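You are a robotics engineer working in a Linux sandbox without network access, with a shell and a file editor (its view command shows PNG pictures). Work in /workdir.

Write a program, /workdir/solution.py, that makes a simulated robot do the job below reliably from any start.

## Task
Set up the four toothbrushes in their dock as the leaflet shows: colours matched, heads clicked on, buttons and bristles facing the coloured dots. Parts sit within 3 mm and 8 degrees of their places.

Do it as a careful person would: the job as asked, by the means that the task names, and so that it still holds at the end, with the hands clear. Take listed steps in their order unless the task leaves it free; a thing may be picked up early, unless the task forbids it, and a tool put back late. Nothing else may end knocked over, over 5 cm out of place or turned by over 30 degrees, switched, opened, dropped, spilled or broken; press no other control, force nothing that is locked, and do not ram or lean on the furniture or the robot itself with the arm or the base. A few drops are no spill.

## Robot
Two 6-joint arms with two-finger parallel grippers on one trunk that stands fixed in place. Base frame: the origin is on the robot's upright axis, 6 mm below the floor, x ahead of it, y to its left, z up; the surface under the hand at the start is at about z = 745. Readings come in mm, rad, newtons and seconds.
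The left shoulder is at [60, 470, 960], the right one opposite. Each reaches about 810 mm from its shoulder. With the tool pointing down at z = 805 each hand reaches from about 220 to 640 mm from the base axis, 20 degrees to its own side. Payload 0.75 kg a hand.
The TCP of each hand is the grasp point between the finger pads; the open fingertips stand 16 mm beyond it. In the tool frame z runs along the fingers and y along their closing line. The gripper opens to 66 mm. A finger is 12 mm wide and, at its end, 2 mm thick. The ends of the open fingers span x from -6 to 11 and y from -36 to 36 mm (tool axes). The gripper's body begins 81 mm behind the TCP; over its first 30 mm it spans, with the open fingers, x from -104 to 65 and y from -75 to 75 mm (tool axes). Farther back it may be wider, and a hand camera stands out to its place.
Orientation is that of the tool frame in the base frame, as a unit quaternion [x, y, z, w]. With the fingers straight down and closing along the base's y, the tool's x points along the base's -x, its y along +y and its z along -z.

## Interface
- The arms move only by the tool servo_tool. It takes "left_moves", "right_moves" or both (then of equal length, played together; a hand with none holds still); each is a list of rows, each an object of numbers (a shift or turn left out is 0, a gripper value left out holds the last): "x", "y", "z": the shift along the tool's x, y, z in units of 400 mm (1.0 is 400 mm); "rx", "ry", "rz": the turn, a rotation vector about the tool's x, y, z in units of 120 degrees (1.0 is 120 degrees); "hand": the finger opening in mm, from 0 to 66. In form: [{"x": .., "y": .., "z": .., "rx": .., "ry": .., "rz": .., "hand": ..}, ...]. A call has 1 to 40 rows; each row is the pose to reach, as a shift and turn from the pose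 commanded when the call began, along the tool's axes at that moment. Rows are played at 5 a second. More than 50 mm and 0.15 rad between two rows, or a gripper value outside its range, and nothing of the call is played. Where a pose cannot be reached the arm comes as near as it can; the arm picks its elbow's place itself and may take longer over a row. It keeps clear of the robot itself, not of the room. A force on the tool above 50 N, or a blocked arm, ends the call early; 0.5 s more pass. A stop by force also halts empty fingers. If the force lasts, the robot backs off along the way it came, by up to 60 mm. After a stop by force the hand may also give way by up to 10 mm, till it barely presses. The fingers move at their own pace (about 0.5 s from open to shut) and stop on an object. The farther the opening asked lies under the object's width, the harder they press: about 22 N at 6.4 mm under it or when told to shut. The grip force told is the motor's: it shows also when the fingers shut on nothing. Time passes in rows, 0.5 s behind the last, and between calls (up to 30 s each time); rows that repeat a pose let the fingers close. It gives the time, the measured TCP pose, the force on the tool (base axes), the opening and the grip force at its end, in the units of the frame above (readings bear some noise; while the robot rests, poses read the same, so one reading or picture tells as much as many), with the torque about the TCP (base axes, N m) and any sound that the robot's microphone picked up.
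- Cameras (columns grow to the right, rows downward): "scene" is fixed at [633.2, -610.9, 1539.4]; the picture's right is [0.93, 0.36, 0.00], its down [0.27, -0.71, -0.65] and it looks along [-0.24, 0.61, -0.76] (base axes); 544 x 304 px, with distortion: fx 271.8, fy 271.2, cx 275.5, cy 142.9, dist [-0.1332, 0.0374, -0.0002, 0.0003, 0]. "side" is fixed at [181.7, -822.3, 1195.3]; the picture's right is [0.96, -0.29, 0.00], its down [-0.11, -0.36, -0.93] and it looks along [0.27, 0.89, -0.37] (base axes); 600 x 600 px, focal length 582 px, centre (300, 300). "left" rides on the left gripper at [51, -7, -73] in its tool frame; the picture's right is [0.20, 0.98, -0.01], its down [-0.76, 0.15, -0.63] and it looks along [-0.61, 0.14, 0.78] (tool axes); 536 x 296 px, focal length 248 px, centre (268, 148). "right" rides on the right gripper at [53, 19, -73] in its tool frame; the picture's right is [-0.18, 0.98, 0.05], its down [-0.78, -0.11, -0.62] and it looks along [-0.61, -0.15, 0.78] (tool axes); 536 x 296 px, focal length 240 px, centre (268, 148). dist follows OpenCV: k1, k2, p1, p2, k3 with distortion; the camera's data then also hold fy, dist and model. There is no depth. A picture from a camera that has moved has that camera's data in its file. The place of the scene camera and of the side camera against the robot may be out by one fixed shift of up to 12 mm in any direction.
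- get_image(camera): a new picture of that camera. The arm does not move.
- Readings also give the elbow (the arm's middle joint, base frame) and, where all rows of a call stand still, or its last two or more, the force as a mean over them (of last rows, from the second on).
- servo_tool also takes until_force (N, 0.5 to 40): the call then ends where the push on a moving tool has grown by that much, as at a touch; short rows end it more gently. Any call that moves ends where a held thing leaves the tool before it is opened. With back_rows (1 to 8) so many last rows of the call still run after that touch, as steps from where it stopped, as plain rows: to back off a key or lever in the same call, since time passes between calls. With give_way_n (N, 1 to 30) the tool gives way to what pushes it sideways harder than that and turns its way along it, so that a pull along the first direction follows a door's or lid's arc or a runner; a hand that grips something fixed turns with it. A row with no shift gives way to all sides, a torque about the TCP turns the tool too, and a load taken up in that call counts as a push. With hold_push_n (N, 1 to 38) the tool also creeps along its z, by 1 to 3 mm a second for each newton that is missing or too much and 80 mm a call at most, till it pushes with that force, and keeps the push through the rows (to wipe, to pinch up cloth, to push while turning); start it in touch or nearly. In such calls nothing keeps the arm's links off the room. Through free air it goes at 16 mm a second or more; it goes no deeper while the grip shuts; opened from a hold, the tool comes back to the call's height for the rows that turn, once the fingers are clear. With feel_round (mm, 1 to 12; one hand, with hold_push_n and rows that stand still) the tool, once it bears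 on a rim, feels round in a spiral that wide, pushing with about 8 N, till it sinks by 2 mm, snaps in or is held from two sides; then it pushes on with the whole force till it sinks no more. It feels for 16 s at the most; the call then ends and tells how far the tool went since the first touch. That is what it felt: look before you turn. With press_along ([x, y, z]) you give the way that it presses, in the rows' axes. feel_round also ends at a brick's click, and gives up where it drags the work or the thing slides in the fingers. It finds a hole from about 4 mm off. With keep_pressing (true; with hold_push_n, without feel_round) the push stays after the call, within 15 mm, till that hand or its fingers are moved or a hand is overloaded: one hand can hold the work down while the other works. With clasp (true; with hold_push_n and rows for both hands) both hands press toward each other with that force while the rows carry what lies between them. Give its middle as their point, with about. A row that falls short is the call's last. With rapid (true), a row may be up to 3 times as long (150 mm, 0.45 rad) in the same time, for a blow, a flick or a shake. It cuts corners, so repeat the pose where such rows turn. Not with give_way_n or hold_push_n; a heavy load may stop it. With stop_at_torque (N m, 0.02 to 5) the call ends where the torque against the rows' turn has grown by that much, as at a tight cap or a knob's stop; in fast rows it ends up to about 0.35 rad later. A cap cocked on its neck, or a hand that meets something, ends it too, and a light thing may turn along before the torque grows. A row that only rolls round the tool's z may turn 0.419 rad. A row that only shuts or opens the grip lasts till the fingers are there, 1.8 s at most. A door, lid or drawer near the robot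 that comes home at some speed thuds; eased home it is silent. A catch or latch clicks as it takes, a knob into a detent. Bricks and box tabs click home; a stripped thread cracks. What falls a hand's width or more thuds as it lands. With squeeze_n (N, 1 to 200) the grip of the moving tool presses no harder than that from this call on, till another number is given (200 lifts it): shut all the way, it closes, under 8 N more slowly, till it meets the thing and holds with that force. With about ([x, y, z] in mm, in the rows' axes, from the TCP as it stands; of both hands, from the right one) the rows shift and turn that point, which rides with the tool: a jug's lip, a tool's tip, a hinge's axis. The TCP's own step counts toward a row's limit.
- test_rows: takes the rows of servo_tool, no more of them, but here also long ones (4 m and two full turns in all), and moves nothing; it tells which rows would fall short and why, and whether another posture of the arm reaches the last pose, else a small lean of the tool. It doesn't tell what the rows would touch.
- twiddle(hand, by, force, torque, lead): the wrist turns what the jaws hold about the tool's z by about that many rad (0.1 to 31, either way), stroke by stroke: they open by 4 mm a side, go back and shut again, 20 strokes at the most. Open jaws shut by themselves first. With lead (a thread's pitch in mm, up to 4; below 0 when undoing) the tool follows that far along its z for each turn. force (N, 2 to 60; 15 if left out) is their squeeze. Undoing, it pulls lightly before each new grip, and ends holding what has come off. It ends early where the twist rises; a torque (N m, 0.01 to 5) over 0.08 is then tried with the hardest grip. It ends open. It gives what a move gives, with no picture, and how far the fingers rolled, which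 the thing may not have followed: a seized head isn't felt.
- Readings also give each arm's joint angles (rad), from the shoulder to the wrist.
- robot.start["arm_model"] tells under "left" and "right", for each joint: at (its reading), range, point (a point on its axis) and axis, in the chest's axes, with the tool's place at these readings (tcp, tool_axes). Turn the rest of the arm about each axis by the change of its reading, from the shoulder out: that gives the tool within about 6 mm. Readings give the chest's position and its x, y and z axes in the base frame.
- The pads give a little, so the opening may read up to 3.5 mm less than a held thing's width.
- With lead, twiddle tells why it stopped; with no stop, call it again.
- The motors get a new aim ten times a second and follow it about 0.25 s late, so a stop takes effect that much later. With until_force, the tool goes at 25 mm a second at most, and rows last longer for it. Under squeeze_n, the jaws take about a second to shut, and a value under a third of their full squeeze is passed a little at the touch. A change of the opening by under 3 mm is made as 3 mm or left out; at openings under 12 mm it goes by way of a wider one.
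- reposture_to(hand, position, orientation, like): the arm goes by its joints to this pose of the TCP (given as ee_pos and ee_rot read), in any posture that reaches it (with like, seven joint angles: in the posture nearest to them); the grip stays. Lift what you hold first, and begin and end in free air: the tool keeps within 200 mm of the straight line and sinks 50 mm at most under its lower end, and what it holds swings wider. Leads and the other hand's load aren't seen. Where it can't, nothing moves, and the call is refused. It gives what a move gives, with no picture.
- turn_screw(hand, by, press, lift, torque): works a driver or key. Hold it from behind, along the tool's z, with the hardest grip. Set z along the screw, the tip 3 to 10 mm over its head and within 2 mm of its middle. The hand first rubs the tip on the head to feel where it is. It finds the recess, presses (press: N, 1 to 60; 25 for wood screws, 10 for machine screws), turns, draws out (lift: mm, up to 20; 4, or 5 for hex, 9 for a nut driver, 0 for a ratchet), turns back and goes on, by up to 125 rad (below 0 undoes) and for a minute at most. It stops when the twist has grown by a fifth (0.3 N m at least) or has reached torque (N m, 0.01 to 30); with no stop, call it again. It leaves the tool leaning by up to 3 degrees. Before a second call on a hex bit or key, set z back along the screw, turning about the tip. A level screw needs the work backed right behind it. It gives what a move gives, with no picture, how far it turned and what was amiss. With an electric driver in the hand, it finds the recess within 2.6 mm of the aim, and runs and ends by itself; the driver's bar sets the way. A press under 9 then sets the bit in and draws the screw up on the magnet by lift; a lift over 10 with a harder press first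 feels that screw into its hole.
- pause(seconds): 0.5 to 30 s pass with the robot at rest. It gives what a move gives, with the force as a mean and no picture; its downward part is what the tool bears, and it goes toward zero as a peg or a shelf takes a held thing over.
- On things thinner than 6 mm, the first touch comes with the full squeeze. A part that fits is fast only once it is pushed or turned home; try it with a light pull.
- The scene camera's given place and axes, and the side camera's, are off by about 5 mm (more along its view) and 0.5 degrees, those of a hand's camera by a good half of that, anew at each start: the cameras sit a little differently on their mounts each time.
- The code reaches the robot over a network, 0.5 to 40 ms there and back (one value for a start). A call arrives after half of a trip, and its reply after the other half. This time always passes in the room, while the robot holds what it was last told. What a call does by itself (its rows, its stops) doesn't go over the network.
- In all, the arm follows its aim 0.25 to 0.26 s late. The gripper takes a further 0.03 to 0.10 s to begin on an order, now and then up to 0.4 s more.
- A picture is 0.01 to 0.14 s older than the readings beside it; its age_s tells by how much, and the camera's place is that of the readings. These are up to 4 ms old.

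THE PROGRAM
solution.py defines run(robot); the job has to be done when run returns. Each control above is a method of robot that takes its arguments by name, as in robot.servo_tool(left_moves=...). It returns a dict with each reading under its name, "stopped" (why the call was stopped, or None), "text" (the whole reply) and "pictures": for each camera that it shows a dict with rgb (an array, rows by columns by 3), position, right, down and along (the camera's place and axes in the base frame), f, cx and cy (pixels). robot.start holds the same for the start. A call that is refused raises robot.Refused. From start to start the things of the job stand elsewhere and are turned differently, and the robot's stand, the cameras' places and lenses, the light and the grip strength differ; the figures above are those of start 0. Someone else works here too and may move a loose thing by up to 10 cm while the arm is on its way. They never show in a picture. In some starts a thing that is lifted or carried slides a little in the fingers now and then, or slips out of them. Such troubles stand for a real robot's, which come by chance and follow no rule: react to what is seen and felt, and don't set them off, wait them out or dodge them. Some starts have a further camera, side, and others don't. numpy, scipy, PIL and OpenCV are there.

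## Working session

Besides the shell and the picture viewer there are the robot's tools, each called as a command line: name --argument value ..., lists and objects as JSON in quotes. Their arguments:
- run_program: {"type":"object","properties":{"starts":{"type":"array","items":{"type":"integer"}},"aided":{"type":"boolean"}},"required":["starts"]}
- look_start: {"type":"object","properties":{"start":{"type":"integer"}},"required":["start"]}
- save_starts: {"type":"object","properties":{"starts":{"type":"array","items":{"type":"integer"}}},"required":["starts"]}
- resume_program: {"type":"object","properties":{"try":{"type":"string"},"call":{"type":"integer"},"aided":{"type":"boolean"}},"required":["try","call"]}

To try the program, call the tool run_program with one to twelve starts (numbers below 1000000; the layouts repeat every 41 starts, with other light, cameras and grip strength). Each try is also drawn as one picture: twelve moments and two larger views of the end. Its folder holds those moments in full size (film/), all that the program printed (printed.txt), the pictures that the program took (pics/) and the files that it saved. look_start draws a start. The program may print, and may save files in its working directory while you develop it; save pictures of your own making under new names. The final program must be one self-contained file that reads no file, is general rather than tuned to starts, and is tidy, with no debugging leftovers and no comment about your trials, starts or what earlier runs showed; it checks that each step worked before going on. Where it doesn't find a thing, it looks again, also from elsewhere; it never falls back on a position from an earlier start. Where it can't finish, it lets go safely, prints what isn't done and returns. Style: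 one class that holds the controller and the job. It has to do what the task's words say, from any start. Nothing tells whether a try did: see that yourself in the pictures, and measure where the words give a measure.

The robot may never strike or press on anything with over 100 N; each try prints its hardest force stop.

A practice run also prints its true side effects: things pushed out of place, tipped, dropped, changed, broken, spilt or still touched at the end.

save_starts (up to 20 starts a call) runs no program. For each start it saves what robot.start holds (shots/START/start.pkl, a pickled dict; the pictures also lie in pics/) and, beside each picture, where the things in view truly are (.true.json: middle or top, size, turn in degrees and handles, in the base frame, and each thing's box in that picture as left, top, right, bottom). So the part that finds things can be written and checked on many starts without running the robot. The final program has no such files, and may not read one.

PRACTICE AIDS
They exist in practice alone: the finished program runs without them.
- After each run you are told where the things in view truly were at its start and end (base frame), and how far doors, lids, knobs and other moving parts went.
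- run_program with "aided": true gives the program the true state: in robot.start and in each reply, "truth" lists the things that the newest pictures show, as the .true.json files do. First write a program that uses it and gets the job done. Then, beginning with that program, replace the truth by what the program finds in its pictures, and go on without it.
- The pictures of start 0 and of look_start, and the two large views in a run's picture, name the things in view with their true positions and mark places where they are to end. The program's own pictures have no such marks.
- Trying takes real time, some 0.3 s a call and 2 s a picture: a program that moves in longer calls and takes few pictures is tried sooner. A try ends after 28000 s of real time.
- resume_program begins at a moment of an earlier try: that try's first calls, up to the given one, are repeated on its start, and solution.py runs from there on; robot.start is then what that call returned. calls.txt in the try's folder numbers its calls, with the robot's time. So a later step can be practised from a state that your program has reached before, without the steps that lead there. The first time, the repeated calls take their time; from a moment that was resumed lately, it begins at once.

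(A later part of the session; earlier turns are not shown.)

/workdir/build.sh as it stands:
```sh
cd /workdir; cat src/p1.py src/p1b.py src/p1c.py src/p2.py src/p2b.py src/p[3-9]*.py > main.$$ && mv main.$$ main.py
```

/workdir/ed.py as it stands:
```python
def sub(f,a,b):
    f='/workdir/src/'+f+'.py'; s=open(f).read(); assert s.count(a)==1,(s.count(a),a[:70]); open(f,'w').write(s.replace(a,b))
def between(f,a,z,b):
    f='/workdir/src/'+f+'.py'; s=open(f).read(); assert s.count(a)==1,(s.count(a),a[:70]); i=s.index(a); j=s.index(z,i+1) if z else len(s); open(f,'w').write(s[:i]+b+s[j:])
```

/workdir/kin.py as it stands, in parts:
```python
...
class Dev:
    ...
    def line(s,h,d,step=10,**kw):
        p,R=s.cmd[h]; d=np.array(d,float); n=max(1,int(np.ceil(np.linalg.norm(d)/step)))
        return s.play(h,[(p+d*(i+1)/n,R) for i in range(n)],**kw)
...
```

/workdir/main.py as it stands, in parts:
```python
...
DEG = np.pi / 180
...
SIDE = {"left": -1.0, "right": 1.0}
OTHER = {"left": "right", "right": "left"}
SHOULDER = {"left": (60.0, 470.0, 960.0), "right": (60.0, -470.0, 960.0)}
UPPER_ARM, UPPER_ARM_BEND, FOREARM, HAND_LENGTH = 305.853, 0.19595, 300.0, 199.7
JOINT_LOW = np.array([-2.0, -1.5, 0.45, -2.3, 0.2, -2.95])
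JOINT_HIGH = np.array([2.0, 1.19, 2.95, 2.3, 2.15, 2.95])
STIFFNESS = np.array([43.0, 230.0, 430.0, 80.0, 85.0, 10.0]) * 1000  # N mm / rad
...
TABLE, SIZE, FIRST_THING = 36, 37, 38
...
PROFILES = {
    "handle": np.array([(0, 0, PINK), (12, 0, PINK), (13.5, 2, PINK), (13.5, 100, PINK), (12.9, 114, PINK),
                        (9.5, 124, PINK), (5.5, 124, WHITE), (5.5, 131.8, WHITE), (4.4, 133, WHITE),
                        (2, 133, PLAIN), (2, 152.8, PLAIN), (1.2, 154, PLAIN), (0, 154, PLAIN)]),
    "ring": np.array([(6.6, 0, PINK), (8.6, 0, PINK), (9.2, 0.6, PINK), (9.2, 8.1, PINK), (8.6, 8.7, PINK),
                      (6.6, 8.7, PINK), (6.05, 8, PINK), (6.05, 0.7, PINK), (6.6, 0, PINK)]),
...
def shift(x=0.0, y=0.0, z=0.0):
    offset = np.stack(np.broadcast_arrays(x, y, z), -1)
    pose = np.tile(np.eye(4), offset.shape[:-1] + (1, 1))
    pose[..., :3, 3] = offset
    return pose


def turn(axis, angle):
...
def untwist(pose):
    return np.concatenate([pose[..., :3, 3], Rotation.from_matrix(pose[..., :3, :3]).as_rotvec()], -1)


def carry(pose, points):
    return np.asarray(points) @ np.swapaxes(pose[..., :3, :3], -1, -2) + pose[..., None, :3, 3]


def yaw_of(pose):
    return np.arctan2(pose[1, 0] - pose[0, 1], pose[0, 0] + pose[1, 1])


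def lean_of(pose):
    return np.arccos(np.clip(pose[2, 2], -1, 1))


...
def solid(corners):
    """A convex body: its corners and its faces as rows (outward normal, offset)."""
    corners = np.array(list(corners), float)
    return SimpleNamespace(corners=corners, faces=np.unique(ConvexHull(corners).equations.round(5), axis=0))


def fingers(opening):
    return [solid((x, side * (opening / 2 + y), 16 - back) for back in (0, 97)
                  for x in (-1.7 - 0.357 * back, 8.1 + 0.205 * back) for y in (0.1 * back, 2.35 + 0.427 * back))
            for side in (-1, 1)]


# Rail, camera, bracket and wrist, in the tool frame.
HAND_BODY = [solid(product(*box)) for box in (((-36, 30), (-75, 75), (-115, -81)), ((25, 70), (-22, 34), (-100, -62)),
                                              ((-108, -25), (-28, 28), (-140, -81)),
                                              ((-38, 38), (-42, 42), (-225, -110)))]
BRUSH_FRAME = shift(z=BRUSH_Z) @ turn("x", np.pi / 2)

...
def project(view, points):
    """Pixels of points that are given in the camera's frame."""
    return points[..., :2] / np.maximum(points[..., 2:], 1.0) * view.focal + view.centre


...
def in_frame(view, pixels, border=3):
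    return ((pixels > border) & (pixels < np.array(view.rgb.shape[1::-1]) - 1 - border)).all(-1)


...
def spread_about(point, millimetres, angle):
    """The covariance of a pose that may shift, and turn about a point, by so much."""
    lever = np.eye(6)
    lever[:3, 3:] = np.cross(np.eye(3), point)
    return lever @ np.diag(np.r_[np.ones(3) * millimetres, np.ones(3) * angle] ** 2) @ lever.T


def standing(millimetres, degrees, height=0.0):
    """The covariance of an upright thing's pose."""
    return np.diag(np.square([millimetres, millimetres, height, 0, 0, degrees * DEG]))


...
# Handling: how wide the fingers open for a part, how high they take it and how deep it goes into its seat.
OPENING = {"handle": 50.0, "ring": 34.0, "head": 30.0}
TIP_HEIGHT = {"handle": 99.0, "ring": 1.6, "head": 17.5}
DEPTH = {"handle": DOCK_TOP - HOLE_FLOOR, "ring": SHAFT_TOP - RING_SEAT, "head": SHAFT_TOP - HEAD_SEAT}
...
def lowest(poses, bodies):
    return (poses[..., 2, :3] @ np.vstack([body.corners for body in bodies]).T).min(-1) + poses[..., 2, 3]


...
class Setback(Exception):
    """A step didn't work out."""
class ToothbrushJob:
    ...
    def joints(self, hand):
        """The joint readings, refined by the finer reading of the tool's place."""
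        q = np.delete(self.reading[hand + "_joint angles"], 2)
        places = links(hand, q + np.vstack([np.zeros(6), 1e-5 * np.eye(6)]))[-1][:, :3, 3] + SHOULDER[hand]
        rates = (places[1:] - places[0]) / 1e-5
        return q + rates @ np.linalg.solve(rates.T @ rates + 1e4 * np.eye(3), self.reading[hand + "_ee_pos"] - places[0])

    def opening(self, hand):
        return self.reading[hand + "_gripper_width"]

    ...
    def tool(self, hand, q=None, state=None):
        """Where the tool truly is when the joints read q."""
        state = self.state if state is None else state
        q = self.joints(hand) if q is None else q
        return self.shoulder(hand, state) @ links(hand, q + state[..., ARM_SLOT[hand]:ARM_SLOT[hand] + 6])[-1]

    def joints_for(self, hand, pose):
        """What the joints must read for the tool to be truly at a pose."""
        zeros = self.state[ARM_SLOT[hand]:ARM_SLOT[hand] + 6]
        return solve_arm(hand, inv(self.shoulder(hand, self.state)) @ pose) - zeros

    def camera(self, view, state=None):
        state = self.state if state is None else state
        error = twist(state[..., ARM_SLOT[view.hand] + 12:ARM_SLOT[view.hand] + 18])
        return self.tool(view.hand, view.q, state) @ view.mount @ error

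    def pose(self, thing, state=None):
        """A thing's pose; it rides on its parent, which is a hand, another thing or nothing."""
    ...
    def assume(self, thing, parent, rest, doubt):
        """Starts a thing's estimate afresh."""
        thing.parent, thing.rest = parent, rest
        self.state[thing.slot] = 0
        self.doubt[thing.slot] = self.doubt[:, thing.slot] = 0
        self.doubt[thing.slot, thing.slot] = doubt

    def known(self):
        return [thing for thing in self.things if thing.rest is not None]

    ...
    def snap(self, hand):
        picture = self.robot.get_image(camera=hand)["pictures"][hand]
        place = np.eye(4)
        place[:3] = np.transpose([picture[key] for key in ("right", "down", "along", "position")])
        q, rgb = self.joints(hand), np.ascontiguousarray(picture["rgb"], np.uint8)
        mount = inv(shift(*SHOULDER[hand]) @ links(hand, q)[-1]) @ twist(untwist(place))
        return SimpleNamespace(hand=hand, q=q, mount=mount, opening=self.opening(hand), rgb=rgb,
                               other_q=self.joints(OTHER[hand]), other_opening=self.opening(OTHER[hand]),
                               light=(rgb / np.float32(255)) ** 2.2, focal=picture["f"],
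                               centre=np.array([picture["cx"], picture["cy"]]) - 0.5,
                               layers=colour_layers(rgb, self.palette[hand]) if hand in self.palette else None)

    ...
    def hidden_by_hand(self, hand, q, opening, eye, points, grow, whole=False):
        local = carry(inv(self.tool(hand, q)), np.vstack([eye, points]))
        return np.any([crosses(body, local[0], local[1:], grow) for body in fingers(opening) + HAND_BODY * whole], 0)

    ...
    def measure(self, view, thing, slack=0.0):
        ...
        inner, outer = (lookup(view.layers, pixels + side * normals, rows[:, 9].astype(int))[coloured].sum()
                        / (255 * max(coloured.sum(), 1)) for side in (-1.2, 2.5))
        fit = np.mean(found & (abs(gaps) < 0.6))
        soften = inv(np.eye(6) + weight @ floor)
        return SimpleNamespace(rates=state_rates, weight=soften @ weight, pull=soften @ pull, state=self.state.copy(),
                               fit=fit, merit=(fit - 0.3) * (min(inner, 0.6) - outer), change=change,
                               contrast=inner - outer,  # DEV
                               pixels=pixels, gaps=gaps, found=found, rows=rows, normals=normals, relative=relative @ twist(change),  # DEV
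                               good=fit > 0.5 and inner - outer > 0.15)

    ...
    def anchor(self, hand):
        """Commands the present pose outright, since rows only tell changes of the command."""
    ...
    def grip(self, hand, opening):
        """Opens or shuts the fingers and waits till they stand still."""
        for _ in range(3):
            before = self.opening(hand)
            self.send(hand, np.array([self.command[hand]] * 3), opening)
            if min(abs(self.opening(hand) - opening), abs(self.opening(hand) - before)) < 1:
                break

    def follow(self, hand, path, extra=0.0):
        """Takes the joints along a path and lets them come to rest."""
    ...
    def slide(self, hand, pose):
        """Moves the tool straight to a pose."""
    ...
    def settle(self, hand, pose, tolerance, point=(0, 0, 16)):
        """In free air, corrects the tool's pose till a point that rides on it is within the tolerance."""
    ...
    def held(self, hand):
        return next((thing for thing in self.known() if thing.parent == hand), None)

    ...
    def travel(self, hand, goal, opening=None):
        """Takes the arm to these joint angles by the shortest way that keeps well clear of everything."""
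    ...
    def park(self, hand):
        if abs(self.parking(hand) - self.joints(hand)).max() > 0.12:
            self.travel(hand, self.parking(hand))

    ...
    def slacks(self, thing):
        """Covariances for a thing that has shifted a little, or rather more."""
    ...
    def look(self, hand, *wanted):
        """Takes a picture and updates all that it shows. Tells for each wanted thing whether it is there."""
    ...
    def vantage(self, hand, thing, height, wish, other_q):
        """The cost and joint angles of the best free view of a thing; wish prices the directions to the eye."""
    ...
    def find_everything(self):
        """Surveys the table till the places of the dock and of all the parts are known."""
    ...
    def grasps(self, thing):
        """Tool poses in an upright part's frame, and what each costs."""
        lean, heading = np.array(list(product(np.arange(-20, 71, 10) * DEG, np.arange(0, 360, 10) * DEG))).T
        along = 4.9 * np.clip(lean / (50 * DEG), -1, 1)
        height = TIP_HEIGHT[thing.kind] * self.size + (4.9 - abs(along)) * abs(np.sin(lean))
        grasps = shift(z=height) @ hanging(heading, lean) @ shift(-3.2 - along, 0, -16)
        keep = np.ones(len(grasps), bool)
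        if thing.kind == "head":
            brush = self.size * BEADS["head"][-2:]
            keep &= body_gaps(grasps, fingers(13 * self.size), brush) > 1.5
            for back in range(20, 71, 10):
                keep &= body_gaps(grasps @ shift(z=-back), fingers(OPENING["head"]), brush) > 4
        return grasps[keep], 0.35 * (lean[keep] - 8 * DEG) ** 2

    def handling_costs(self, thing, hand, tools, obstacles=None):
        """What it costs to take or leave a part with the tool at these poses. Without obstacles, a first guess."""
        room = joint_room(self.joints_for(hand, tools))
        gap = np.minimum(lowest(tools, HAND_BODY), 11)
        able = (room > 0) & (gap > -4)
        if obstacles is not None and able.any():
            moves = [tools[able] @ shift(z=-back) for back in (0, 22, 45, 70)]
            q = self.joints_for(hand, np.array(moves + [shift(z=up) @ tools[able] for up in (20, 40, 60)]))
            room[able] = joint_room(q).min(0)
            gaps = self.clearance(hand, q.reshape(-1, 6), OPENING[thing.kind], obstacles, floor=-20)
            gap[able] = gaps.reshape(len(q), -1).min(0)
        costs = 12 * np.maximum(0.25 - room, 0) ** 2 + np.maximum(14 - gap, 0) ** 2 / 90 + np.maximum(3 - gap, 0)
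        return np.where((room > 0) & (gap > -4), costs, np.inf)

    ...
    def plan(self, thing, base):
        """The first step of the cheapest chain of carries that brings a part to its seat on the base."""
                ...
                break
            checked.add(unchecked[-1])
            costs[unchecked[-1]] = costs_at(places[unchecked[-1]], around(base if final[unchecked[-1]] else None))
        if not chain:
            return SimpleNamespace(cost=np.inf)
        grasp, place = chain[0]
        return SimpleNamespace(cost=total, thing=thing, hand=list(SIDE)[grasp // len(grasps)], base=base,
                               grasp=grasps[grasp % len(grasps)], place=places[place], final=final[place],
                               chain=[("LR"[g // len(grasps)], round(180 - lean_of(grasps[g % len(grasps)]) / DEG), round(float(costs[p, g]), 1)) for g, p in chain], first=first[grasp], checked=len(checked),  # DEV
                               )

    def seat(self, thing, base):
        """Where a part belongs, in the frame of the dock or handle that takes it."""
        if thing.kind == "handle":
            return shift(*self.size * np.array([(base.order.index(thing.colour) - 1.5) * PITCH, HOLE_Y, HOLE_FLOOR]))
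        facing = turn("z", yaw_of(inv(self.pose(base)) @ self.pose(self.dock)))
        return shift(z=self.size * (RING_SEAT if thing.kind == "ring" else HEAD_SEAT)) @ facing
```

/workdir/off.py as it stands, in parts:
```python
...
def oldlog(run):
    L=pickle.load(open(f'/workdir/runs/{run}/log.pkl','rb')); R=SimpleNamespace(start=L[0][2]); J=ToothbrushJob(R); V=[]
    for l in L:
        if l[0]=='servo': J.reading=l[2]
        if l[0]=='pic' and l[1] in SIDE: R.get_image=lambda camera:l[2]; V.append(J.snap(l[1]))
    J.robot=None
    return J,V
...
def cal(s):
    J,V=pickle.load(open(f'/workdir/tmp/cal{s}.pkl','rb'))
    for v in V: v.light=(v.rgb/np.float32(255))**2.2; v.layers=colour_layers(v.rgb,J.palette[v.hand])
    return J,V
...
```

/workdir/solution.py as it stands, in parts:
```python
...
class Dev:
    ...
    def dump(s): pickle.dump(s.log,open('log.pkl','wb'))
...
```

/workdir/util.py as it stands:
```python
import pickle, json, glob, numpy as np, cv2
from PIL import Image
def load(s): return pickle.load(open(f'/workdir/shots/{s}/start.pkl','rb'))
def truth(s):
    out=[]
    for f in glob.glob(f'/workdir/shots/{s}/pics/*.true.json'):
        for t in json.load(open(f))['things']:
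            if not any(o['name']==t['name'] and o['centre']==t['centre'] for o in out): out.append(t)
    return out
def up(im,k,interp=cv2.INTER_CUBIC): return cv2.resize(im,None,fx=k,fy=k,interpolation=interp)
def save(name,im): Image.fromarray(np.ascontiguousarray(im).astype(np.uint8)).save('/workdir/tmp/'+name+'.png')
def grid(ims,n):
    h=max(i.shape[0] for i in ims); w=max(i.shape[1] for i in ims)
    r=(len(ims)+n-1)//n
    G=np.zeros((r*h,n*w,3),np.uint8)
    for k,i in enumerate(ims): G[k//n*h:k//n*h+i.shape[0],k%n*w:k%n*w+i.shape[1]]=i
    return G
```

```bash
cd /workdir && cat > d9.py <<'E'
from off import *
print([j['range'] for j in load(0)['arm_model']['left']['joints']] if 'joints' in load(0)['arm_model']['left'] else load(0)['arm_model']['left'])
J0,_=cal(30); C=[]
for r in ('011','012','013','014','015'):
    try: J,V=oldlog(r+'_start30')
    except Exception as e: print(e); continue
    for v in V:
        M=inv(J0.camera(v))@J0.tool(OTHER[v.hand],v.other_q); p=carry(M,[CAMERA_AT]); 
        if p[0,2]>50 and in_frame(v,project(v,p),25)[0] and not J0.hidden_by_hand(v.hand,v.q,v.opening,J0.camera(v)[:3,3],carry(J0.camera(v),p),3)[0]: C.append((p[0,2],r,v,M))
C.sort(key=lambda c:c[0]); ims=[]; seen=[]
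for d,r,v,M in C:
    e=inv(M)[:3,3]
    if any(norm(e-x)<60 for x in seen) or len(ims)>=5: continue
    seen.append(e); print(r,v.hand,round(d),e); c=project(v,carry(M,[(20,0,-70)]))[0].astype(int); im=up(np.pad(v.rgb,((90,90),(90,90),(0,0)))[c[1]:c[1]+180,c[0]:c[0]+180],3); im=(255*(im/255)**.6).astype(np.uint8)
    for b,col in zip(HAND_BODY[:2],((0,255,0),(255,0,0))):
        P=((project(v,carry(M,b.corners))-c+90.5)*3).astype(int)
        for i in range(8):
            for k in (1,2,4):
                if i&k: cv2.line(im,tuple(P[i].tolist()),tuple(P[i-k].tolist()),col)
    ims.append(im[::-1,::-1])
p=load(0)['pictures']['side']; ims.append((255*(up(p['rgb'][70:250,190:370],3)/255)**.6))
save('a',grid(ims,3))
E
python3 d9.py
```

```text
{'at': [0.90408, 0.28693, 0.0, 1.2891, 0.00035, 1.579, 0.90321], 'range': [[-3.05433, 3.05433], [-1.81514, 1.22173], [0.0, 0.0], [0.03491, 3.10669], [-3.05433, 3.05433], [-1.8326, 2.19911], [-3.05433, 3.05433]], 'point': [[60.0, 470.0, -48.0], [60.0, 470.0, 0.0], [60.0, 470.0, 0.0], [147.8, 358.4, 270.9], [271.5, 201.2, 269.8], [333.3, 122.7, 269.3], [332.5, 123.7, 164.6]], 'axis': [[0.0, 0.0, -1.0], [0.7858, 0.6184, 0.0], [0.0, 0.0, 0.0], [0.7858, 0.6184, 0.0], [-0.6184, 0.7858, 0.0052], [0.7858, 0.6184, -0.0003], [0.0085, -0.0103, 0.9999]], 'slides': [False, False, False, False, False, False, False], 'tcp': [331.7, 124.7, 69.6], 'tool_axes': [[-1.0, 0.0, 0.0077], [0.0001, 0.9999, 0.0103], [-0.0077, 0.0103, -0.9999]]}
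014 left 187 [179.89 158.15 -29.67]
011 right 268 [-176.95 -179.06   31.14]
012 right 753 [-375.06 -265.96  491.  ]
```

View /workdir/tmp/a.png

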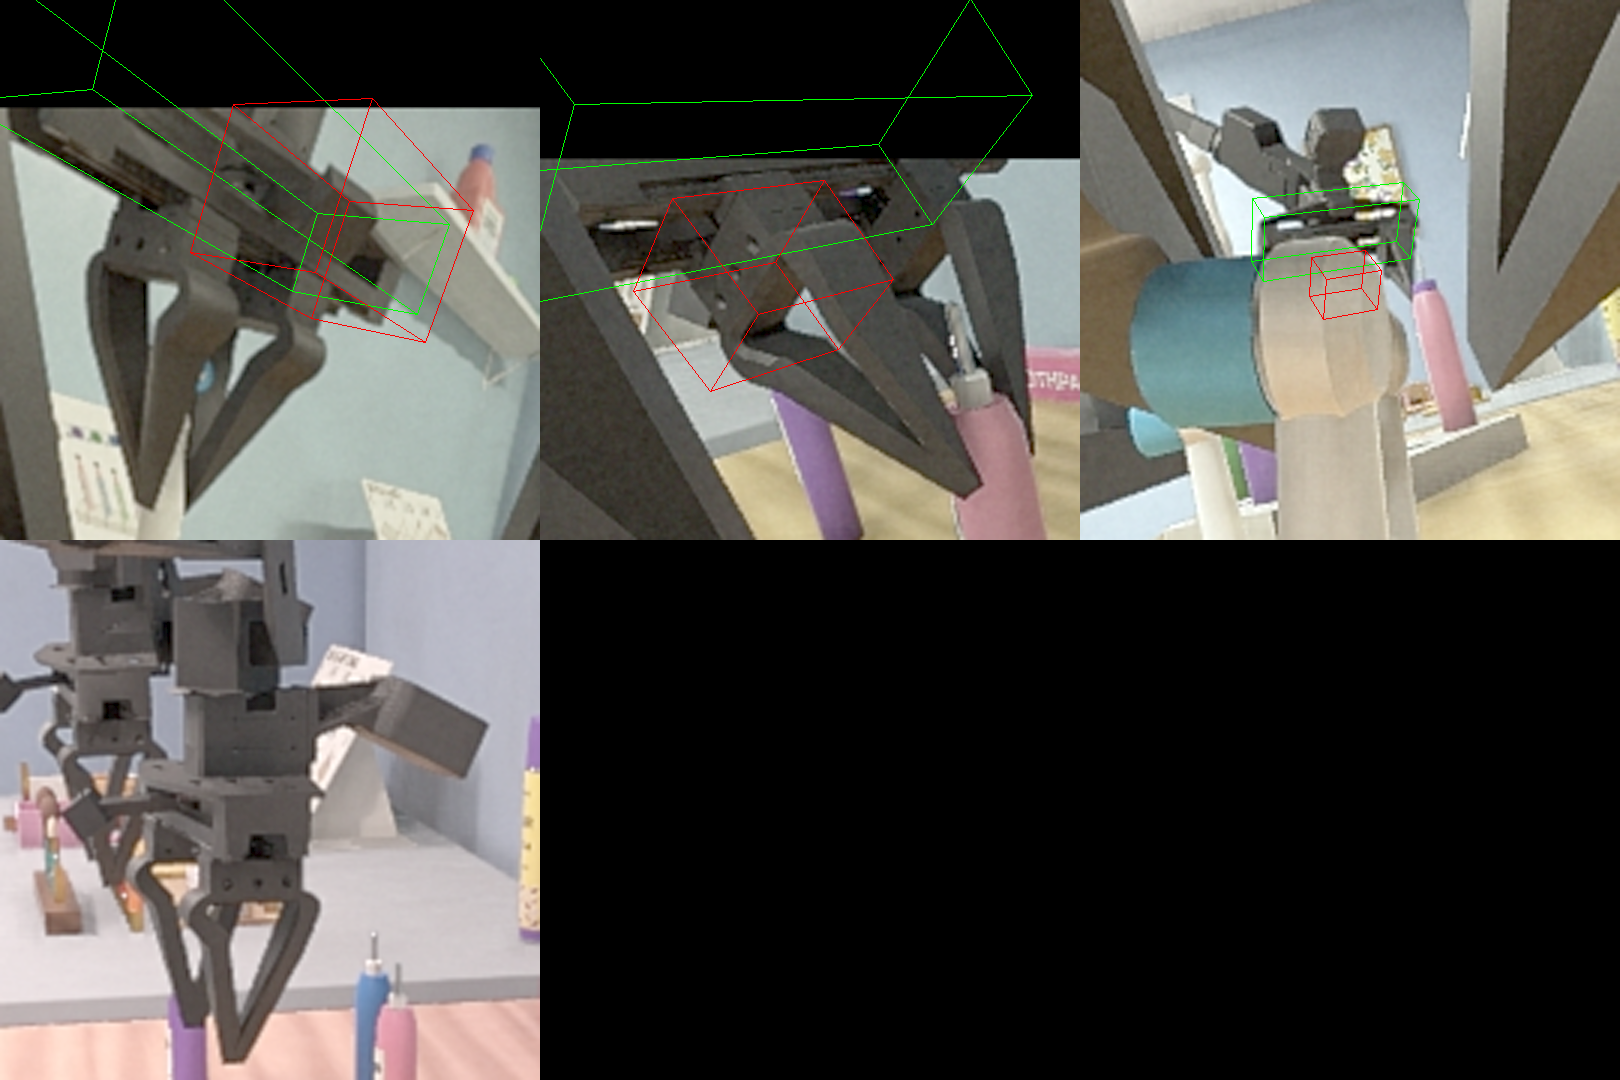

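```bash
cd /workdir && python3 - <<'E'
from ed import *
between('p1','def fingers(opening):','BRUSH_FRAME =','''def fingers(opening):
    return [solid((x, side * (opening / 2 + y), z) for back, z in ((0, 16), (68, -52), (68, -81))
                  for x in (-1.7 - 0.357 * back, 8.1 + 0.205 * back) for y in (0.1 * back, 2.35 + 0.427 * back))
            for side in (-1, 1)]


# Rail, back plate, camera, bracket and wrist, in the tool frame.
HAND_BODY = [solid(product(*box)) for box in (
    ((-26, 23), (-70, 70), (-110, -81)), ((-34, 31), (-70, 70), (-120, -107)), ((20, 66), (-18, 30), (-100, -79)),
    ((-108, -25), (-28, 28), (-150, -90)), ((-38, 38), (-42, 42), (-225, -110)))]
''')
sub('p1','[-2.0, -1.5, 0.45, -2.3, 0.2, -2.95]','[-2.0, -1.5, 0.4, -2.3, 0.2, -2.97]')
sub('p1','[2.0, 1.19, 2.95, 2.3, 2.15, 2.95]','[2.0, 1.21, 2.95, 2.3, 2.15, 2.97]')
sub('p1c','{"handle": 50.0, "ring": 34.0, "head": 30.0}','{"handle": 46.0, "ring": 30.0, "head": 29.0}')
sub('p4','np.arange(-20, 71, 10) * DEG','np.array([-20, -10, 0, 10, 20, 30, 38, 45, 52, 57, 66]) * DEG')
sub('p4','gap = np.minimum(lowest(tools, HAND_BODY), 11)','gap = np.minimum(lowest(tools, HAND_BODY), 11)  # X')
sub('p4','  # X','')
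E
(timeout 550 python3 d7.py "(5,10,20,18)" > tmp/o1 2>&1 & sleep 1; timeout 550 python3 d7.py "(29,31,34,8,9)" > tmp/o2 2>&1; wait; cat tmp/o1 tmp/o2)
cat > src/p5.py <<'E'

    # ---- Handling the parts ----

    def pick(self, step):
        """Takes a part, lifts it and sees how it sits in the fingers."""
        thing, hand = step.thing, step.hand

        def grasp(back):
            return self.pose(thing) @ step.grasp @ shift(z=-back)

        self.park(OTHER[hand])
        self.travel(hand, self.joints_for(hand, grasp(70)), OPENING[thing.kind])
        if self.look(hand, thing)[0] is False:
            raise Setback(f"the {thing.name} isn't where it was", thing)
        self.settle(hand, grasp(28), 1.5)
        if not self.look(hand, thing)[0]:
            raise Setback(f"the {thing.name} isn't where it was", thing)
        self.settle(hand, grasp(8), 1.5)
        self.settle(hand, grasp(0), 0.6)
        rest = inv(self.tool(hand)) @ self.pose(thing)
        self.grip(hand, 0)
        self.note("gripped", thing.name, self.opening(hand) / self.size, self.reading[hand + "_finger_force"], untwist(rest @ step.grasp))  # DEV
        if not -4.5 < self.opening(hand) - 2 * self.size * PROFILES[thing.kind][:, 0].max() < 2.5:
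            raise Setback(f"the fingers didn't get hold of the {thing.name}", thing)
        pads = carry(inv(rest), [(3, 0, 13)])[0]
        rest = shift(y=-carry(rest, [pads * (0, 0, 1)])[0, 1]) @ rest
        lift = 55 if thing.parent else 35
        self.assume(thing, hand, rest, spread_about(pads, 0.7, np.array([1.5, 1.5, 2]) * DEG))
        self.slide(hand, shift(z=lift) @ self.tool(hand))
        self.check_hold(hand)

    def check_hold(self, hand, *watchers):
        """Looks at what a hand holds, which may have slid in the fingers."""
        thing = self.held(hand)
        self.doubt[thing.slot, thing.slot] += 0.01 * self.slacks(thing)[0]
        seen = [self.look(camera, thing)[0] for camera in (hand, *watchers)]
        if self.opening(hand) < 3 or not any(seen):
            raise Setback(f"the {thing.name} has slipped", thing)

    def put(self, step):
        """Carries the held part to its seat, or to a place on the table, and leaves it there."""
        thing, hand, base = step.thing, step.hand, step.base if step.final else None
        place = inv(self.pose(base)) @ step.place
        depth = DEPTH[thing.kind] * self.size if base else 0

        def above(height):
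            return shift(z=height) @ self.upright(self.pose(base) @ place) @ inv(self.pose(thing)) @ self.tool(hand)

        def hover(height, tolerance):
            self.settle(hand, above(height), tolerance, (inv(self.tool(hand)) @ self.pose(thing))[:3, 3])

        self.park(OTHER[hand])
        self.travel(hand, self.joints_for(hand, above(depth + 30)))
        watchers = self.post_watcher(hand, thing, base) if base else []
        self.check_hold(hand, *watchers)
        hover(depth + 7, 1.0)
        self.check_hold(hand, *watchers)
        hover(depth + 3, 0.6)
        if base and thing.kind == "ring":
            hover(12, 0.6)
        self.note("entry", thing.name, untwist(inv(self.pose(base) @ place) @ self.pose(thing)))  # DEV
        if base and thing.kind == "head":
            self.click(hand, above(0))
        else:
            self.lower(hand, above(1.5 if base and thing.kind == "ring" else -0.3))
        rest = self.upright(inv(self.pose(base)) @ self.pose(thing))
        rest[2 * (base is None):3, 3] = place[2 * (base is None):3, 3]
        self.note("release", thing.name, untwist(inv(self.pose(base) @ place) @ self.pose(thing)))  # DEV
        self.grip(hand, OPENING[thing.kind])
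        self.assume(thing, base, rest, standing(0.4, 3, 0.3) if base else standing(1.5, 3))
        if base:
            self.doubt[self.dock.slot, self.dock.slot] += standing(1, 0.4)
        if base in self.handles:
            self.doubt[base.slot, base.slot] += standing(0.3, 1)
        self.slide(hand, self.tool(hand) @ shift(z=-70))
        if not any([self.look(camera, thing)[0] for camera in (hand, *watchers)]):
            raise Setback(f"the {thing.name} didn't stay where it was put", thing)

    @staticmethod
    def upright(pose):
        return shift(*pose[:3, 3]) @ turn("z", yaw_of(pose))

    def post_watcher(self, hand, thing, base):
        """Brings the other hand's camera to where it sees the held part and its seat from the side."""
        side, front = self.tool(hand)[:3, 1], -self.pose(thing)[:3, 1] * (thing.kind == "handle")
        _, q = self.vantage(OTHER[hand], thing, 0 if thing.kind == "handle" else -25,
                            lambda ways: -abs(ways @ side) - 2 * np.minimum(ways @ front, 0.6), self.joints(hand))
        if q is None:
            return []
        self.travel(OTHER[hand], q, 66)
        return [OTHER[hand]]

    def push(self, hand):
        return self.reading[hand + "_force"][2]

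    def lower(self, hand, pose):
        """Lowers the held part in short steps, and gives up where it meets something on the way."""
        for _ in range(12):
            left = self.tool(hand)[2, 3] - pose[2, 3]
            if left < 0.9:
                return
            self.slide(hand, shift(z=max(left - 5, 0)) @ pose)
            self.note("lower", (self.tool(hand) - pose)[:3, 3], self.reading[hand + "_force"])  # DEV
            if self.push(hand) > 7 or left < 5 and self.tool(hand)[2, 3] - pose[2, 3] > left - 0.3:
                break
        if self.tool(hand)[2, 3] - pose[2, 3] > 3:
            raise Setback(f"the {self.held(hand).name} didn't go down")

    def click(self, hand, pose):
        """Pushes the held head down, harder and harder, till it snaps on; then eases off."""
        force, snapped, steer = 0.0, False, np.zeros(6)
        for _ in range(30):
            left = self.tool(hand)[2, 3] - pose[2, 3]
            self.press(hand, shift(z=left - 2.5) @ pose, force, steer)
            snapped = "snap" in self.reading["text"]
            now = self.tool(hand)
            self.note("click", force, (now - pose)[:3, 3], untwist(now @ inv(pose))[3:] / DEG, self.reading[hand + "_force"], snapped)  # DEV
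            if snapped or self.push(hand) > 42 or now[2, 3] < pose[2, 3] - 5:
                break
            steer += 0.5 * np.clip(self.joints_for(hand, shift(z=(now - pose)[2, 3]) @ pose) - self.joints(hand), -0.004, 0.004)
            if now[2, 3] - pose[2, 3] > left - 1.5:
                force += 3.5
        for share in (0.6, 0.25, 0):
            self.press(hand, shift(z=(self.tool(hand) - pose)[2, 3]) @ pose, share * force, share * steer)
            self.note("ease", (self.tool(hand) - pose)[:3, 3], self.reading[hand + "_force"])  # DEV
        self.held(hand).clicked = snapped

    def press(self, hand, pose, force, steer):
        """Aims the tool at a pose, with the soft joints bent so that it pushes straight down with this force."""
        q = self.joints_for(hand, pose)
        heights = carry(self.tool(hand, q + np.vstack([np.zeros(6), 1e-5 * np.eye(6)])), [(3, 0, 13)])[:, 0, 2]
        self.follow(hand, q[None], steer - force * (heights[1:] - heights[0]) / 1e-5 / STIFFNESS)

    # ---- The job ----

    def on(self, base, kind):
        return next((thing for thing in self.known() if thing.parent is base and thing.kind == kind), None)

    def is_home(self, thing):
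        return thing.parent not in (None, "left", "right")

    def next_step(self):
        """The next carry. Seats far from the robot go first, since the hand leans over the nearer ones."""
        def distance(colour):
            hole = (self.pose(self.dock) @ self.seat(self.handles[colour], self.dock))[:2, 3]
            return min(norm(hole - SHOULDER[hand][:2]) for hand in SIDE)

        colours = sorted(range(4), key=distance, reverse=True)
        bare = [self.handles[colour] for colour in colours if not self.on(self.handles[colour], "head")]
        for tasks in ([(self.handles[colour], self.dock) for colour in colours],
                      [(self.rings[colour], self.handles[colour]) for colour in colours],
                      [(head, handle) for handle in bare[:1] for head in self.heads]):
            steps = []
            for thing, base in tasks:
                if not self.is_home(thing):
                    steps.append(self.plan(thing, base))
                    if thing.kind != "head" and steps[-1].cost < np.inf and steps[-1].first < 2:
                        return steps[-1]
            if steps:
                return min(steps, key=lambda step: step.cost)
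        return None

    def run(self):
        for hand in SIDE:
            self.anchor(hand)
        self.find_everything()
        self.note("found")  # DEV
        for _ in range(40):
            step = self.next_step()
            if not step:
                break
            self.note("plan", step.thing.name, step.cost, step.chain)  # DEV
            self.pick(step)
            self.put(self.plan(step.thing, step.base))
        for hand in SIDE:
            self.park(hand)


def run(robot):
    ToothbrushJob(robot).run()
E
cat > tail.py <<'E'


import pickle, copy, time, traceback
np.set_printoptions(suppress=True, linewidth=250, precision=2)
def fmt(w):
    if isinstance(w, np.ndarray):
        return str((w * ([1, 1, 1, 1 / DEG, 1 / DEG, 1 / DEG] if w.shape == (6,) else 1)).round(1).tolist()).replace(' ', '')
    return f'{w:.2f}' if isinstance(w, float) else str(w)
class Dev(ToothbrushJob):
    def setup(s):
        s.out = open('log.txt', 'w'); s.looks = []; s.sights = []; s.steps = []; s.truth = {}; s.calls = 0; s.saves = {}
        R = s.robot
        class P:
            Refused = R.Refused
            def __getattr__(_, n):
                def f(**k):
                    s.calls += 1; r = getattr(R, n)(**k)
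                    if n == 'get_image': s.seen_truth = r.get('truth') or []
                    return r
                return f
        s.robot = P()
    def keep(s):
        return copy.deepcopy({k: v for k, v in s.__dict__.items() if k not in ('robot', 'out', 'looks', 'sights', 'steps', 'saves')})
    def snap(s, hand):
        v = super().snap(hand)
        s.looks.append((s.calls, SimpleNamespace(**{k: x for k, x in v.__dict__.items() if k not in ('light', 'layers', 'rgb')}), s.keep()))
        return v
    def err(s, t):
        T = s.seen_truth; c = s.pose(t); s0 = s.size
        mid = carry(c, [s0 * np.array({'handle': (0, -.5, 77), 'ring': (0, 0, 4.35), 'head': (0, -2.5, 37.5), 'dock': (0, 0, 15)}[t.kind])])[0] + (0, 0, s.state[TABLE])
        C = [x for x in T if x['name'].endswith(t.kind) and (t.kind in ('head', 'dock') or x['name'].startswith(t.name[:4]))]
        if not C: return f'{t.name}:-'
        x = min(C, key=lambda x: norm(mid - x['centre']))
        return f"{t.name}:{fmt(mid - x['centre'])}" + (f"y{(yaw_of(c) / DEG - x['yaw'] + 180) % 360 - 180:.0f}" if t.kind != 'ring' else '') + f"t{lean_of(c) / DEG:.0f}/{x.get('tilt')}"
    def note(s, k, *w):
        if k == 'sight':
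            t, m, c = w
            if m and (c or not m.good): s.sights.append(f"{t.name}{'' if m.good else '!'} {m.fit:.2f}/{m.contrast:.2f}/{len(m.rows)}")
            return
        if k == 'look': s.sights = []; return
        if k == 'step': s.steps.append((s.calls, *w)); return
        if k == 'looked': w = (w[0].hand, '; '.join(s.sights), '|', *[s.err(t) for t in (s.dock, *w[1]) if s.seen_truth])
        if k == 'reply':
            w = [l for l in s.reading['text'].split('\n') if 'heard' in l] + [s.reading['stopped']] * bool(s.reading['stopped'])
            if not w: return
        if k in ('plan', 'found'): s.saves[s.calls] = s.keep()
        print(s.calls, round(s.reading['t']), k, *map(fmt, w), file=s.out, flush=True)
def run(robot):
    J = Dev(robot); J.setup(); t0 = time.time()
    try: J.run()
    except Exception: print(traceback.format_exc()[-700:])
    print('calls', J.calls, 'pics', len(J.looks), 'cpu', round(time.process_time()))
    pickle.dump((J.looks, J.steps, J.saves), open('log.pkl', 'wb'))
E
cat > dev.sh <<'E'
cd /workdir; sh build.sh; cat main.py tail.py $1 > solution.py
E
python3 - <<'E'
from ed import *
sub('p4',", first=first[grasp], checked=len(checked),  # DEV\n                               )",", checked=len(checked),  # DEV\n                               first=first[grasp])")
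sub('p2','good=fit > 0.5 and inner - outer > 0.15)','good=bool(fit > 0.5 and inner - outer > 0.15))')
E
sh dev.sh; python3 -c "import solution"
```

```text
5 False 6 14  L52 L38 L30 L10 | L52[0.4,1.3] R52 R38 L10 | R10L52 R0L52 R45[1.3,0.2] R57 |
10 True 12 14  L10 L10 L10 L10 | R10[3.6,0.0] R10 R30 R45 | R0 R20 R0L30 R0L30 |
20 False 5 14  L10L57 L45 L30 L20 | NONE R52 R38 R30 | R20L66 R10L45 R52 R52 |
18 False 5 13  L45 L38 L20 L10 | L45 L30 R52 R45 | R10L52 R66 R57 R57 |
29 False 5 15  L30 L30 L38 L20 | L30 L38 NONE L30 | R0L30 R10L30 R45L30 R30L30 |
31 False 7 14  L57 L38 L10L20 L10 | NONE L45 R30L30 R52 | L52L66 L52 L38 R52 |
34 True 8 14  L10R30 L66R20[2.6,0.0] L30R10 L30 | R30 R20 R10 | R57 R20 R52 R0 |
8 False 5 14  L45 L30 L10 L10 | L45 R10L30 R52 L20 | R66 R66 R20L30 R57 |
9 True 7 13  L10R52 L38 L30 L20 | R52 R38 R20 R10 | R57 R45 R30 R10 |
```

run_program --starts '[30]' --aided true

```text
start 30: the program ran to its end; ended at 1334 s after 662 calls; force stops 0; side effects: none; picture: runs/017_start30/film.png
truly, at the start (base frame, mm): toothbrush dock middle [439.0, 55.0, 750.0], turned -118.0 degrees; pink toothbrush handle middle [507.0, 243.0, 812.0], turned -50.0 degrees; pink marker ring middle [394.0, -144.0, 739.0], turned -125.0 degrees; blue toothbrush handle middle [379.0, 250.0, 812.0], turned -93.0 degrees; blue marker ring middle [397.0, -221.0, 739.0], turned -140.0 degrees; green toothbrush handle middle [276.0, 257.0, 812.0], turned -38.0 degrees; green marker ring middle [458.0, -152.0, 739.0], turned 28.0 degrees; purple toothbrush handle middle [518.0, 428.0, 812.0], turned -109.0 degrees; purple marker ring middle [566.0, -133.0, 739.0], turned -152.0 degrees; brush head middle [444.0, -255.0, 780.0], turned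 -84.0 degrees; brush head middle [460.0, -298.0, 780.0], turned -85.0 degrees; brush head middle [496.0, -355.0, 780.0], turned -65.0 degrees; brush head middle [497.0, -404.0, 780.0], turned -90.0 degrees; brush head holder middle [483.0, -342.0, 747.0], turned -70.0 degrees; leaflet middle [747.0, -177.0, 862.0], turned -79.0 degrees
truly, at the end (base frame, mm): toothbrush dock middle [439.0, 55.0, 750.0], turned -118.0 degrees; pink toothbrush handle middle [493.0, 137.0, 823.0], turned -123.0 degrees; pink marker ring middle [493.0, 137.0, 875.0], turned -46.0 degrees; blue toothbrush handle middle [463.0, 81.0, 823.0], turned -117.0 degrees; blue marker ring middle [463.0, 81.0, 875.0], turned -63.0 degrees; green toothbrush handle middle [431.0, 23.0, 823.0], turned -118.0 degrees; green marker ring middle [431.0, 22.0, 875.0], turned 61.0 degrees; purple toothbrush handle middle [400.0, -36.0, 823.0], turned -122.0 degrees; purple marker ring middle [400.0, -35.0, 875.0], turned 154.0 degrees; brush head middle [491.0, 139.0, 917.0], turned -118.0 degrees; brush head middle [398.0, -35.0, 917.0], turned -117.0 degrees; brush head middle [461.0, 82.0, 917.0], turned -118.0 degrees; brush head middle [429.0, 24.0, 917.0], turned -118.0 degrees; brush head holder middle [483.0, -342.0, 747.0], turned -70.0 degrees
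calls 662 pics 146 cpu 83
```

View /workdir/runs/017_start30/film.png

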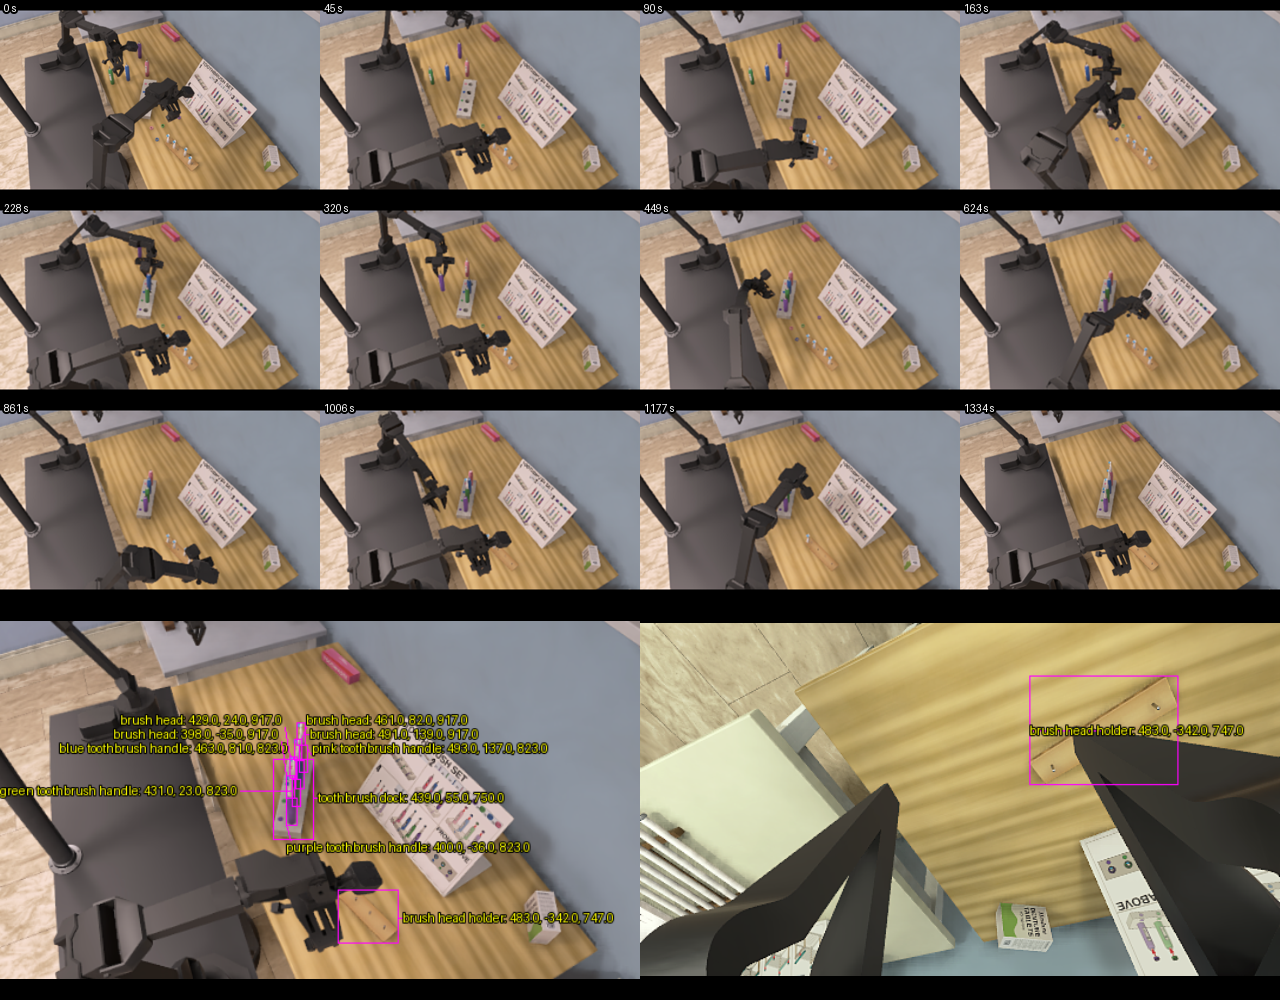

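```bash
cd /workdir
grep -v travel runs/017_start30/log.txt | cut -c1-190 | sed -n '1,24p'; echo ...; grep -v travel runs/017_start30/log.txt | cut -c1-170 | tail -32
```

```text
44 106 locate pink handle [(np.float64(0.268), [510.0, 245.0, 0.0]), (np.float64(0.003), [779.0, 525.0, 0.0])]
44 106 locate blue handle [(np.float64(0.183), [382.0, 251.0, 0.0])]
44 106 locate green handle [(np.float64(0.236), [279.0, 259.0, 0.0])]
44 106 locate purple handle [(np.float64(0.257), [521.0, 431.0, 0.0])]
44 106 locate head [(np.float64(0.205), [502.0, -402.0, 8.0]), (np.float64(0.237), [501.0, -352.0, 8.0]), (np.float64(0.199), [466.0, -296.0, 8.0]), (np.float64(0.218), [449.0, -253.0, 8.0])
44 106 locate head [(np.float64(0.209), [502.0, -402.0, 8.0]), (np.float64(0.197), [466.0, -296.0, 8.0]), (np.float64(0.217), [449.0, -253.0, 8.0]), (np.float64(0.023), [689.0, -168.0, 8.0])
44 106 locate head [(np.float64(0.196), [502.0, -402.0, 8.0]), (np.float64(0.197), [466.0, -295.0, 8.0]), (np.float64(0.028), [691.0, -168.0, 8.0]), (np.float64(0.023), [817.0, 615.0, 9.0]),
44 106 locate head [(np.float64(0.213), [502.0, -402.0, 8.0]), (np.float64(0.007), [681.0, -167.0, 8.0]), (np.float64(0.029), [817.0, 613.0, 8.0]), (0.0, [359.0, 276.0, 8.0]), (0.0, [832.0, 
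44 106 locate pink ring [(np.float64(0.111), [397.0, -141.0, 0.0]), (np.float64(0.055), [823.0, 510.0, 0.0]), (np.float64(0.016), [790.0, 668.0, 0.0]), (np.float64(0.022), [812.0, 567.0, 0.0
44 106 locate blue ring [(np.float64(0.202), [400.0, -219.0, 0.0])]
44 106 locate green ring [(np.float64(0.147), [461.0, -150.0, 0.0]), (0.0, [221.0, 299.0, 0.0]), (0.0, [256.0, 341.0, 0.0]), (0.0, [243.0, 375.0, 0.0])]
44 106 locate purple ring [(np.float64(0.154), [570.0, -131.0, 0.0]), (0.0, [533.0, 472.0, 0.0])]
44 106 found
44 106 plan green handle 1.00 [('L', 10, 0.0)]
48 139 looked left dock 1.00/0.68/94; green handle 0.86/0.68/155 | dock:[3.5,1.4,0.5]y-0t0/0 green handle:[2.8,1.0,0.3]y-1t0/0
50 142 looked left dock 1.00/0.73/96; green handle 0.80/0.57/167 | dock:[3.4,1.4,0.7]y-0t0/0 green handle:[2.7,1.0,0.5]y-1t0/0
54 148 gripped green handle 24.85 33.40 [-0.3,-0.0,-0.1,-0.0,0.0,0.3]
56 150 looked left dock 1.00/0.61/61; green handle 0.92/0.45/168 | dock:[3.4,1.4,0.6]y-0t0/0 green handle:[2.4,1.2,1.1]y1t0/0
61 171 looked left dock 1.00/0.99/40; green handle 0.83/0.22/169 | dock:[3.4,1.4,0.7]y-0t0/0 green handle:[2.6,1.3,0.5]y0t0/0
62 171 looked right dock 0.99/0.91/178; green handle 0.88/0.56/171 | dock:[3.4,1.4,0.9]y-0t0/0 green handle:[2.5,1.6,1.0]y0t0/0
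67 177 looked left dock 1.00/0.99/38; green handle 0.78/0.25/167 | dock:[3.4,1.4,0.9]y-0t0/0 green handle:[2.7,1.6,1.6]y1t0/0
68 177 looked right dock 0.99/0.96/165; green handle 0.88/0.46/171 | dock:[3.4,1.5,0.9]y-0t0/0 green handle:[2.6,1.7,1.8]y1t0/0
72 183 entry green handle [-0.1,-0.1,22.1,0.1,-0.1,0.1]
73 185 lower [0.0,0.5,16.0] [1.9, -2.1, -0.4]
...
606 1239 looked left head 0.82/0.96/164 | dock:[3.2,2.2,0.6]y-0t0/0 head:[2.7,2.6,1.1]y-1t0/0
609 1242 looked left head 0.89/0.93/163 | dock:[3.2,2.2,0.6]y-0t0/0 head:[2.6,2.6,1.1]y-1t0/0
620 1258 gripped head 13.22 32.90 [-0.7,0.2,-1.1,-0.1,0.2,-0.2]
622 1260 looked left head 0.94/0.69/128 | dock:[3.2,2.2,0.6]y-0t0/0 head:[3.0,2.1,1.2]y0t1/0
629 1284 looked left head 0.98/0.84/128 | dock:[3.2,2.2,0.6]y-0t0/0 head:[2.1,2.7,-0.2]y-0t0/0
630 1284 looked right dock 0.99/0.99/97; head 0.94/0.19/31 | dock:[3.2,2.1,0.6]y-0t0/0 head:[2.2,2.7,-0.0]y-0t0/0
632 1287 looked left pink handle! 0.85/0.08/27; head 0.96/0.88/123 | dock:[3.1,2.0,0.6]y-0t0/0 head:[2.8,3.0,0.3]y1t0/0
633 1287 looked right dock 0.99/0.99/97; head 1.00/0.56/30 | dock:[3.1,2.0,0.6]y-0t0/0 head:[2.8,3.0,0.4]y1t0/0
636 1291 entry head [0.0,0.1,24.6,0.1,0.1,-0.2]
637 1292 click 0.00 [0.4,1.1,22.5] [0.2,-0.1,0.2] [1.3, -0.6, 2.0] False
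638 1294 click 0.00 [-0.3,-0.7,20.5] [-0.2,0.1,-0.2] [1.4, -1.3, 2.2] False
639 1295 click 0.00 [0.1,0.3,18.6] [-0.0,0.0,0.0] [1.4, -0.8, 1.9] False
640 1296 click 0.00 [0.1,-0.2,15.8] [0.0,0.1,0.2] [0.1, 0.9, 1.9] False
641 1297 click 0.00 [0.3,-0.5,13.8] [-0.0,0.0,0.2] [1.2, -0.7, 3.4] False
642 1298 click 0.00 [0.5,-0.6,13.7] [-0.1,-0.1,0.1] [0.9, -0.9, 3.5] False
643 1299 click 3.50 [0.2,-0.3,11.8] [-0.2,-0.3,-0.3] [1.3, -0.8, 7.5] False
644 1300 click 3.50 [-0.1,-0.1,11.6] [0.1,-0.2,-0.1] [-3.2, 2.7, 5.5] False
645 1302 click 7.00 [-0.4,0.4,6.4] [0.2,0.4,-0.2] [1.9, -1.2, 8.2] False
646 1303 click 7.00 [0.4,-0.6,5.7] [-0.0,-0.2,-0.1] [3.1, -1.6, 12.1] False
647 1304 click 10.50 [0.6,-0.6,5.3] [-0.2,-0.3,0.1] [0.3, -1.2, 13.6] False
648 1305 click 14.00 [-0.5,0.3,4.3] [0.1,0.1,-0.3] [1.0, -1.0, 19.5] False
649 1306 click 17.50 [0.3,0.1,4.3] [-0.1,-0.2,-0.3] [1.9, -2.2, 22.3] False
650 1307 click 21.00 [0.2,0.2,4.1] [0.1,-0.3,-0.1] [1.0, -1.2, 21.4] False
651 1308 click 24.50 [-0.2,0.8,4.0] [0.2,-0.2,-0.1] [-0.8, 0.6, 24.1] False
652 1310 reply heard: snap
652 1310 click 28.00 [-1.5,1.4,-1.1] [0.6,0.5,-0.1] [-0.8, -1.0, 24.8] True
653 1311 ease [-1.0,1.3,-1.0] [0.5, 0.4, 16.2]
654 1312 ease [-0.3,0.7,-0.9] [3.5, -3.0, 9.8]
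655 1313 ease [-0.1,-0.3,-1.0] [1.5, -1.2, 0.1]
655 1313 release head [0.3,0.0,-1.0,0.0,0.0,-0.2]
658 1317 looked left head 0.90/0.98/148 | dock:[2.9,2.5,0.6]y-0t0/0 head:[2.2,2.6,0.7]y-1t0/0
659 1317 looked right dock 0.99/0.98/96; head 0.89/0.67/143 | dock:[3.1,2.1,0.6]y-0t0/0 head:[2.6,2.3,0.6]y-1t0/0
```

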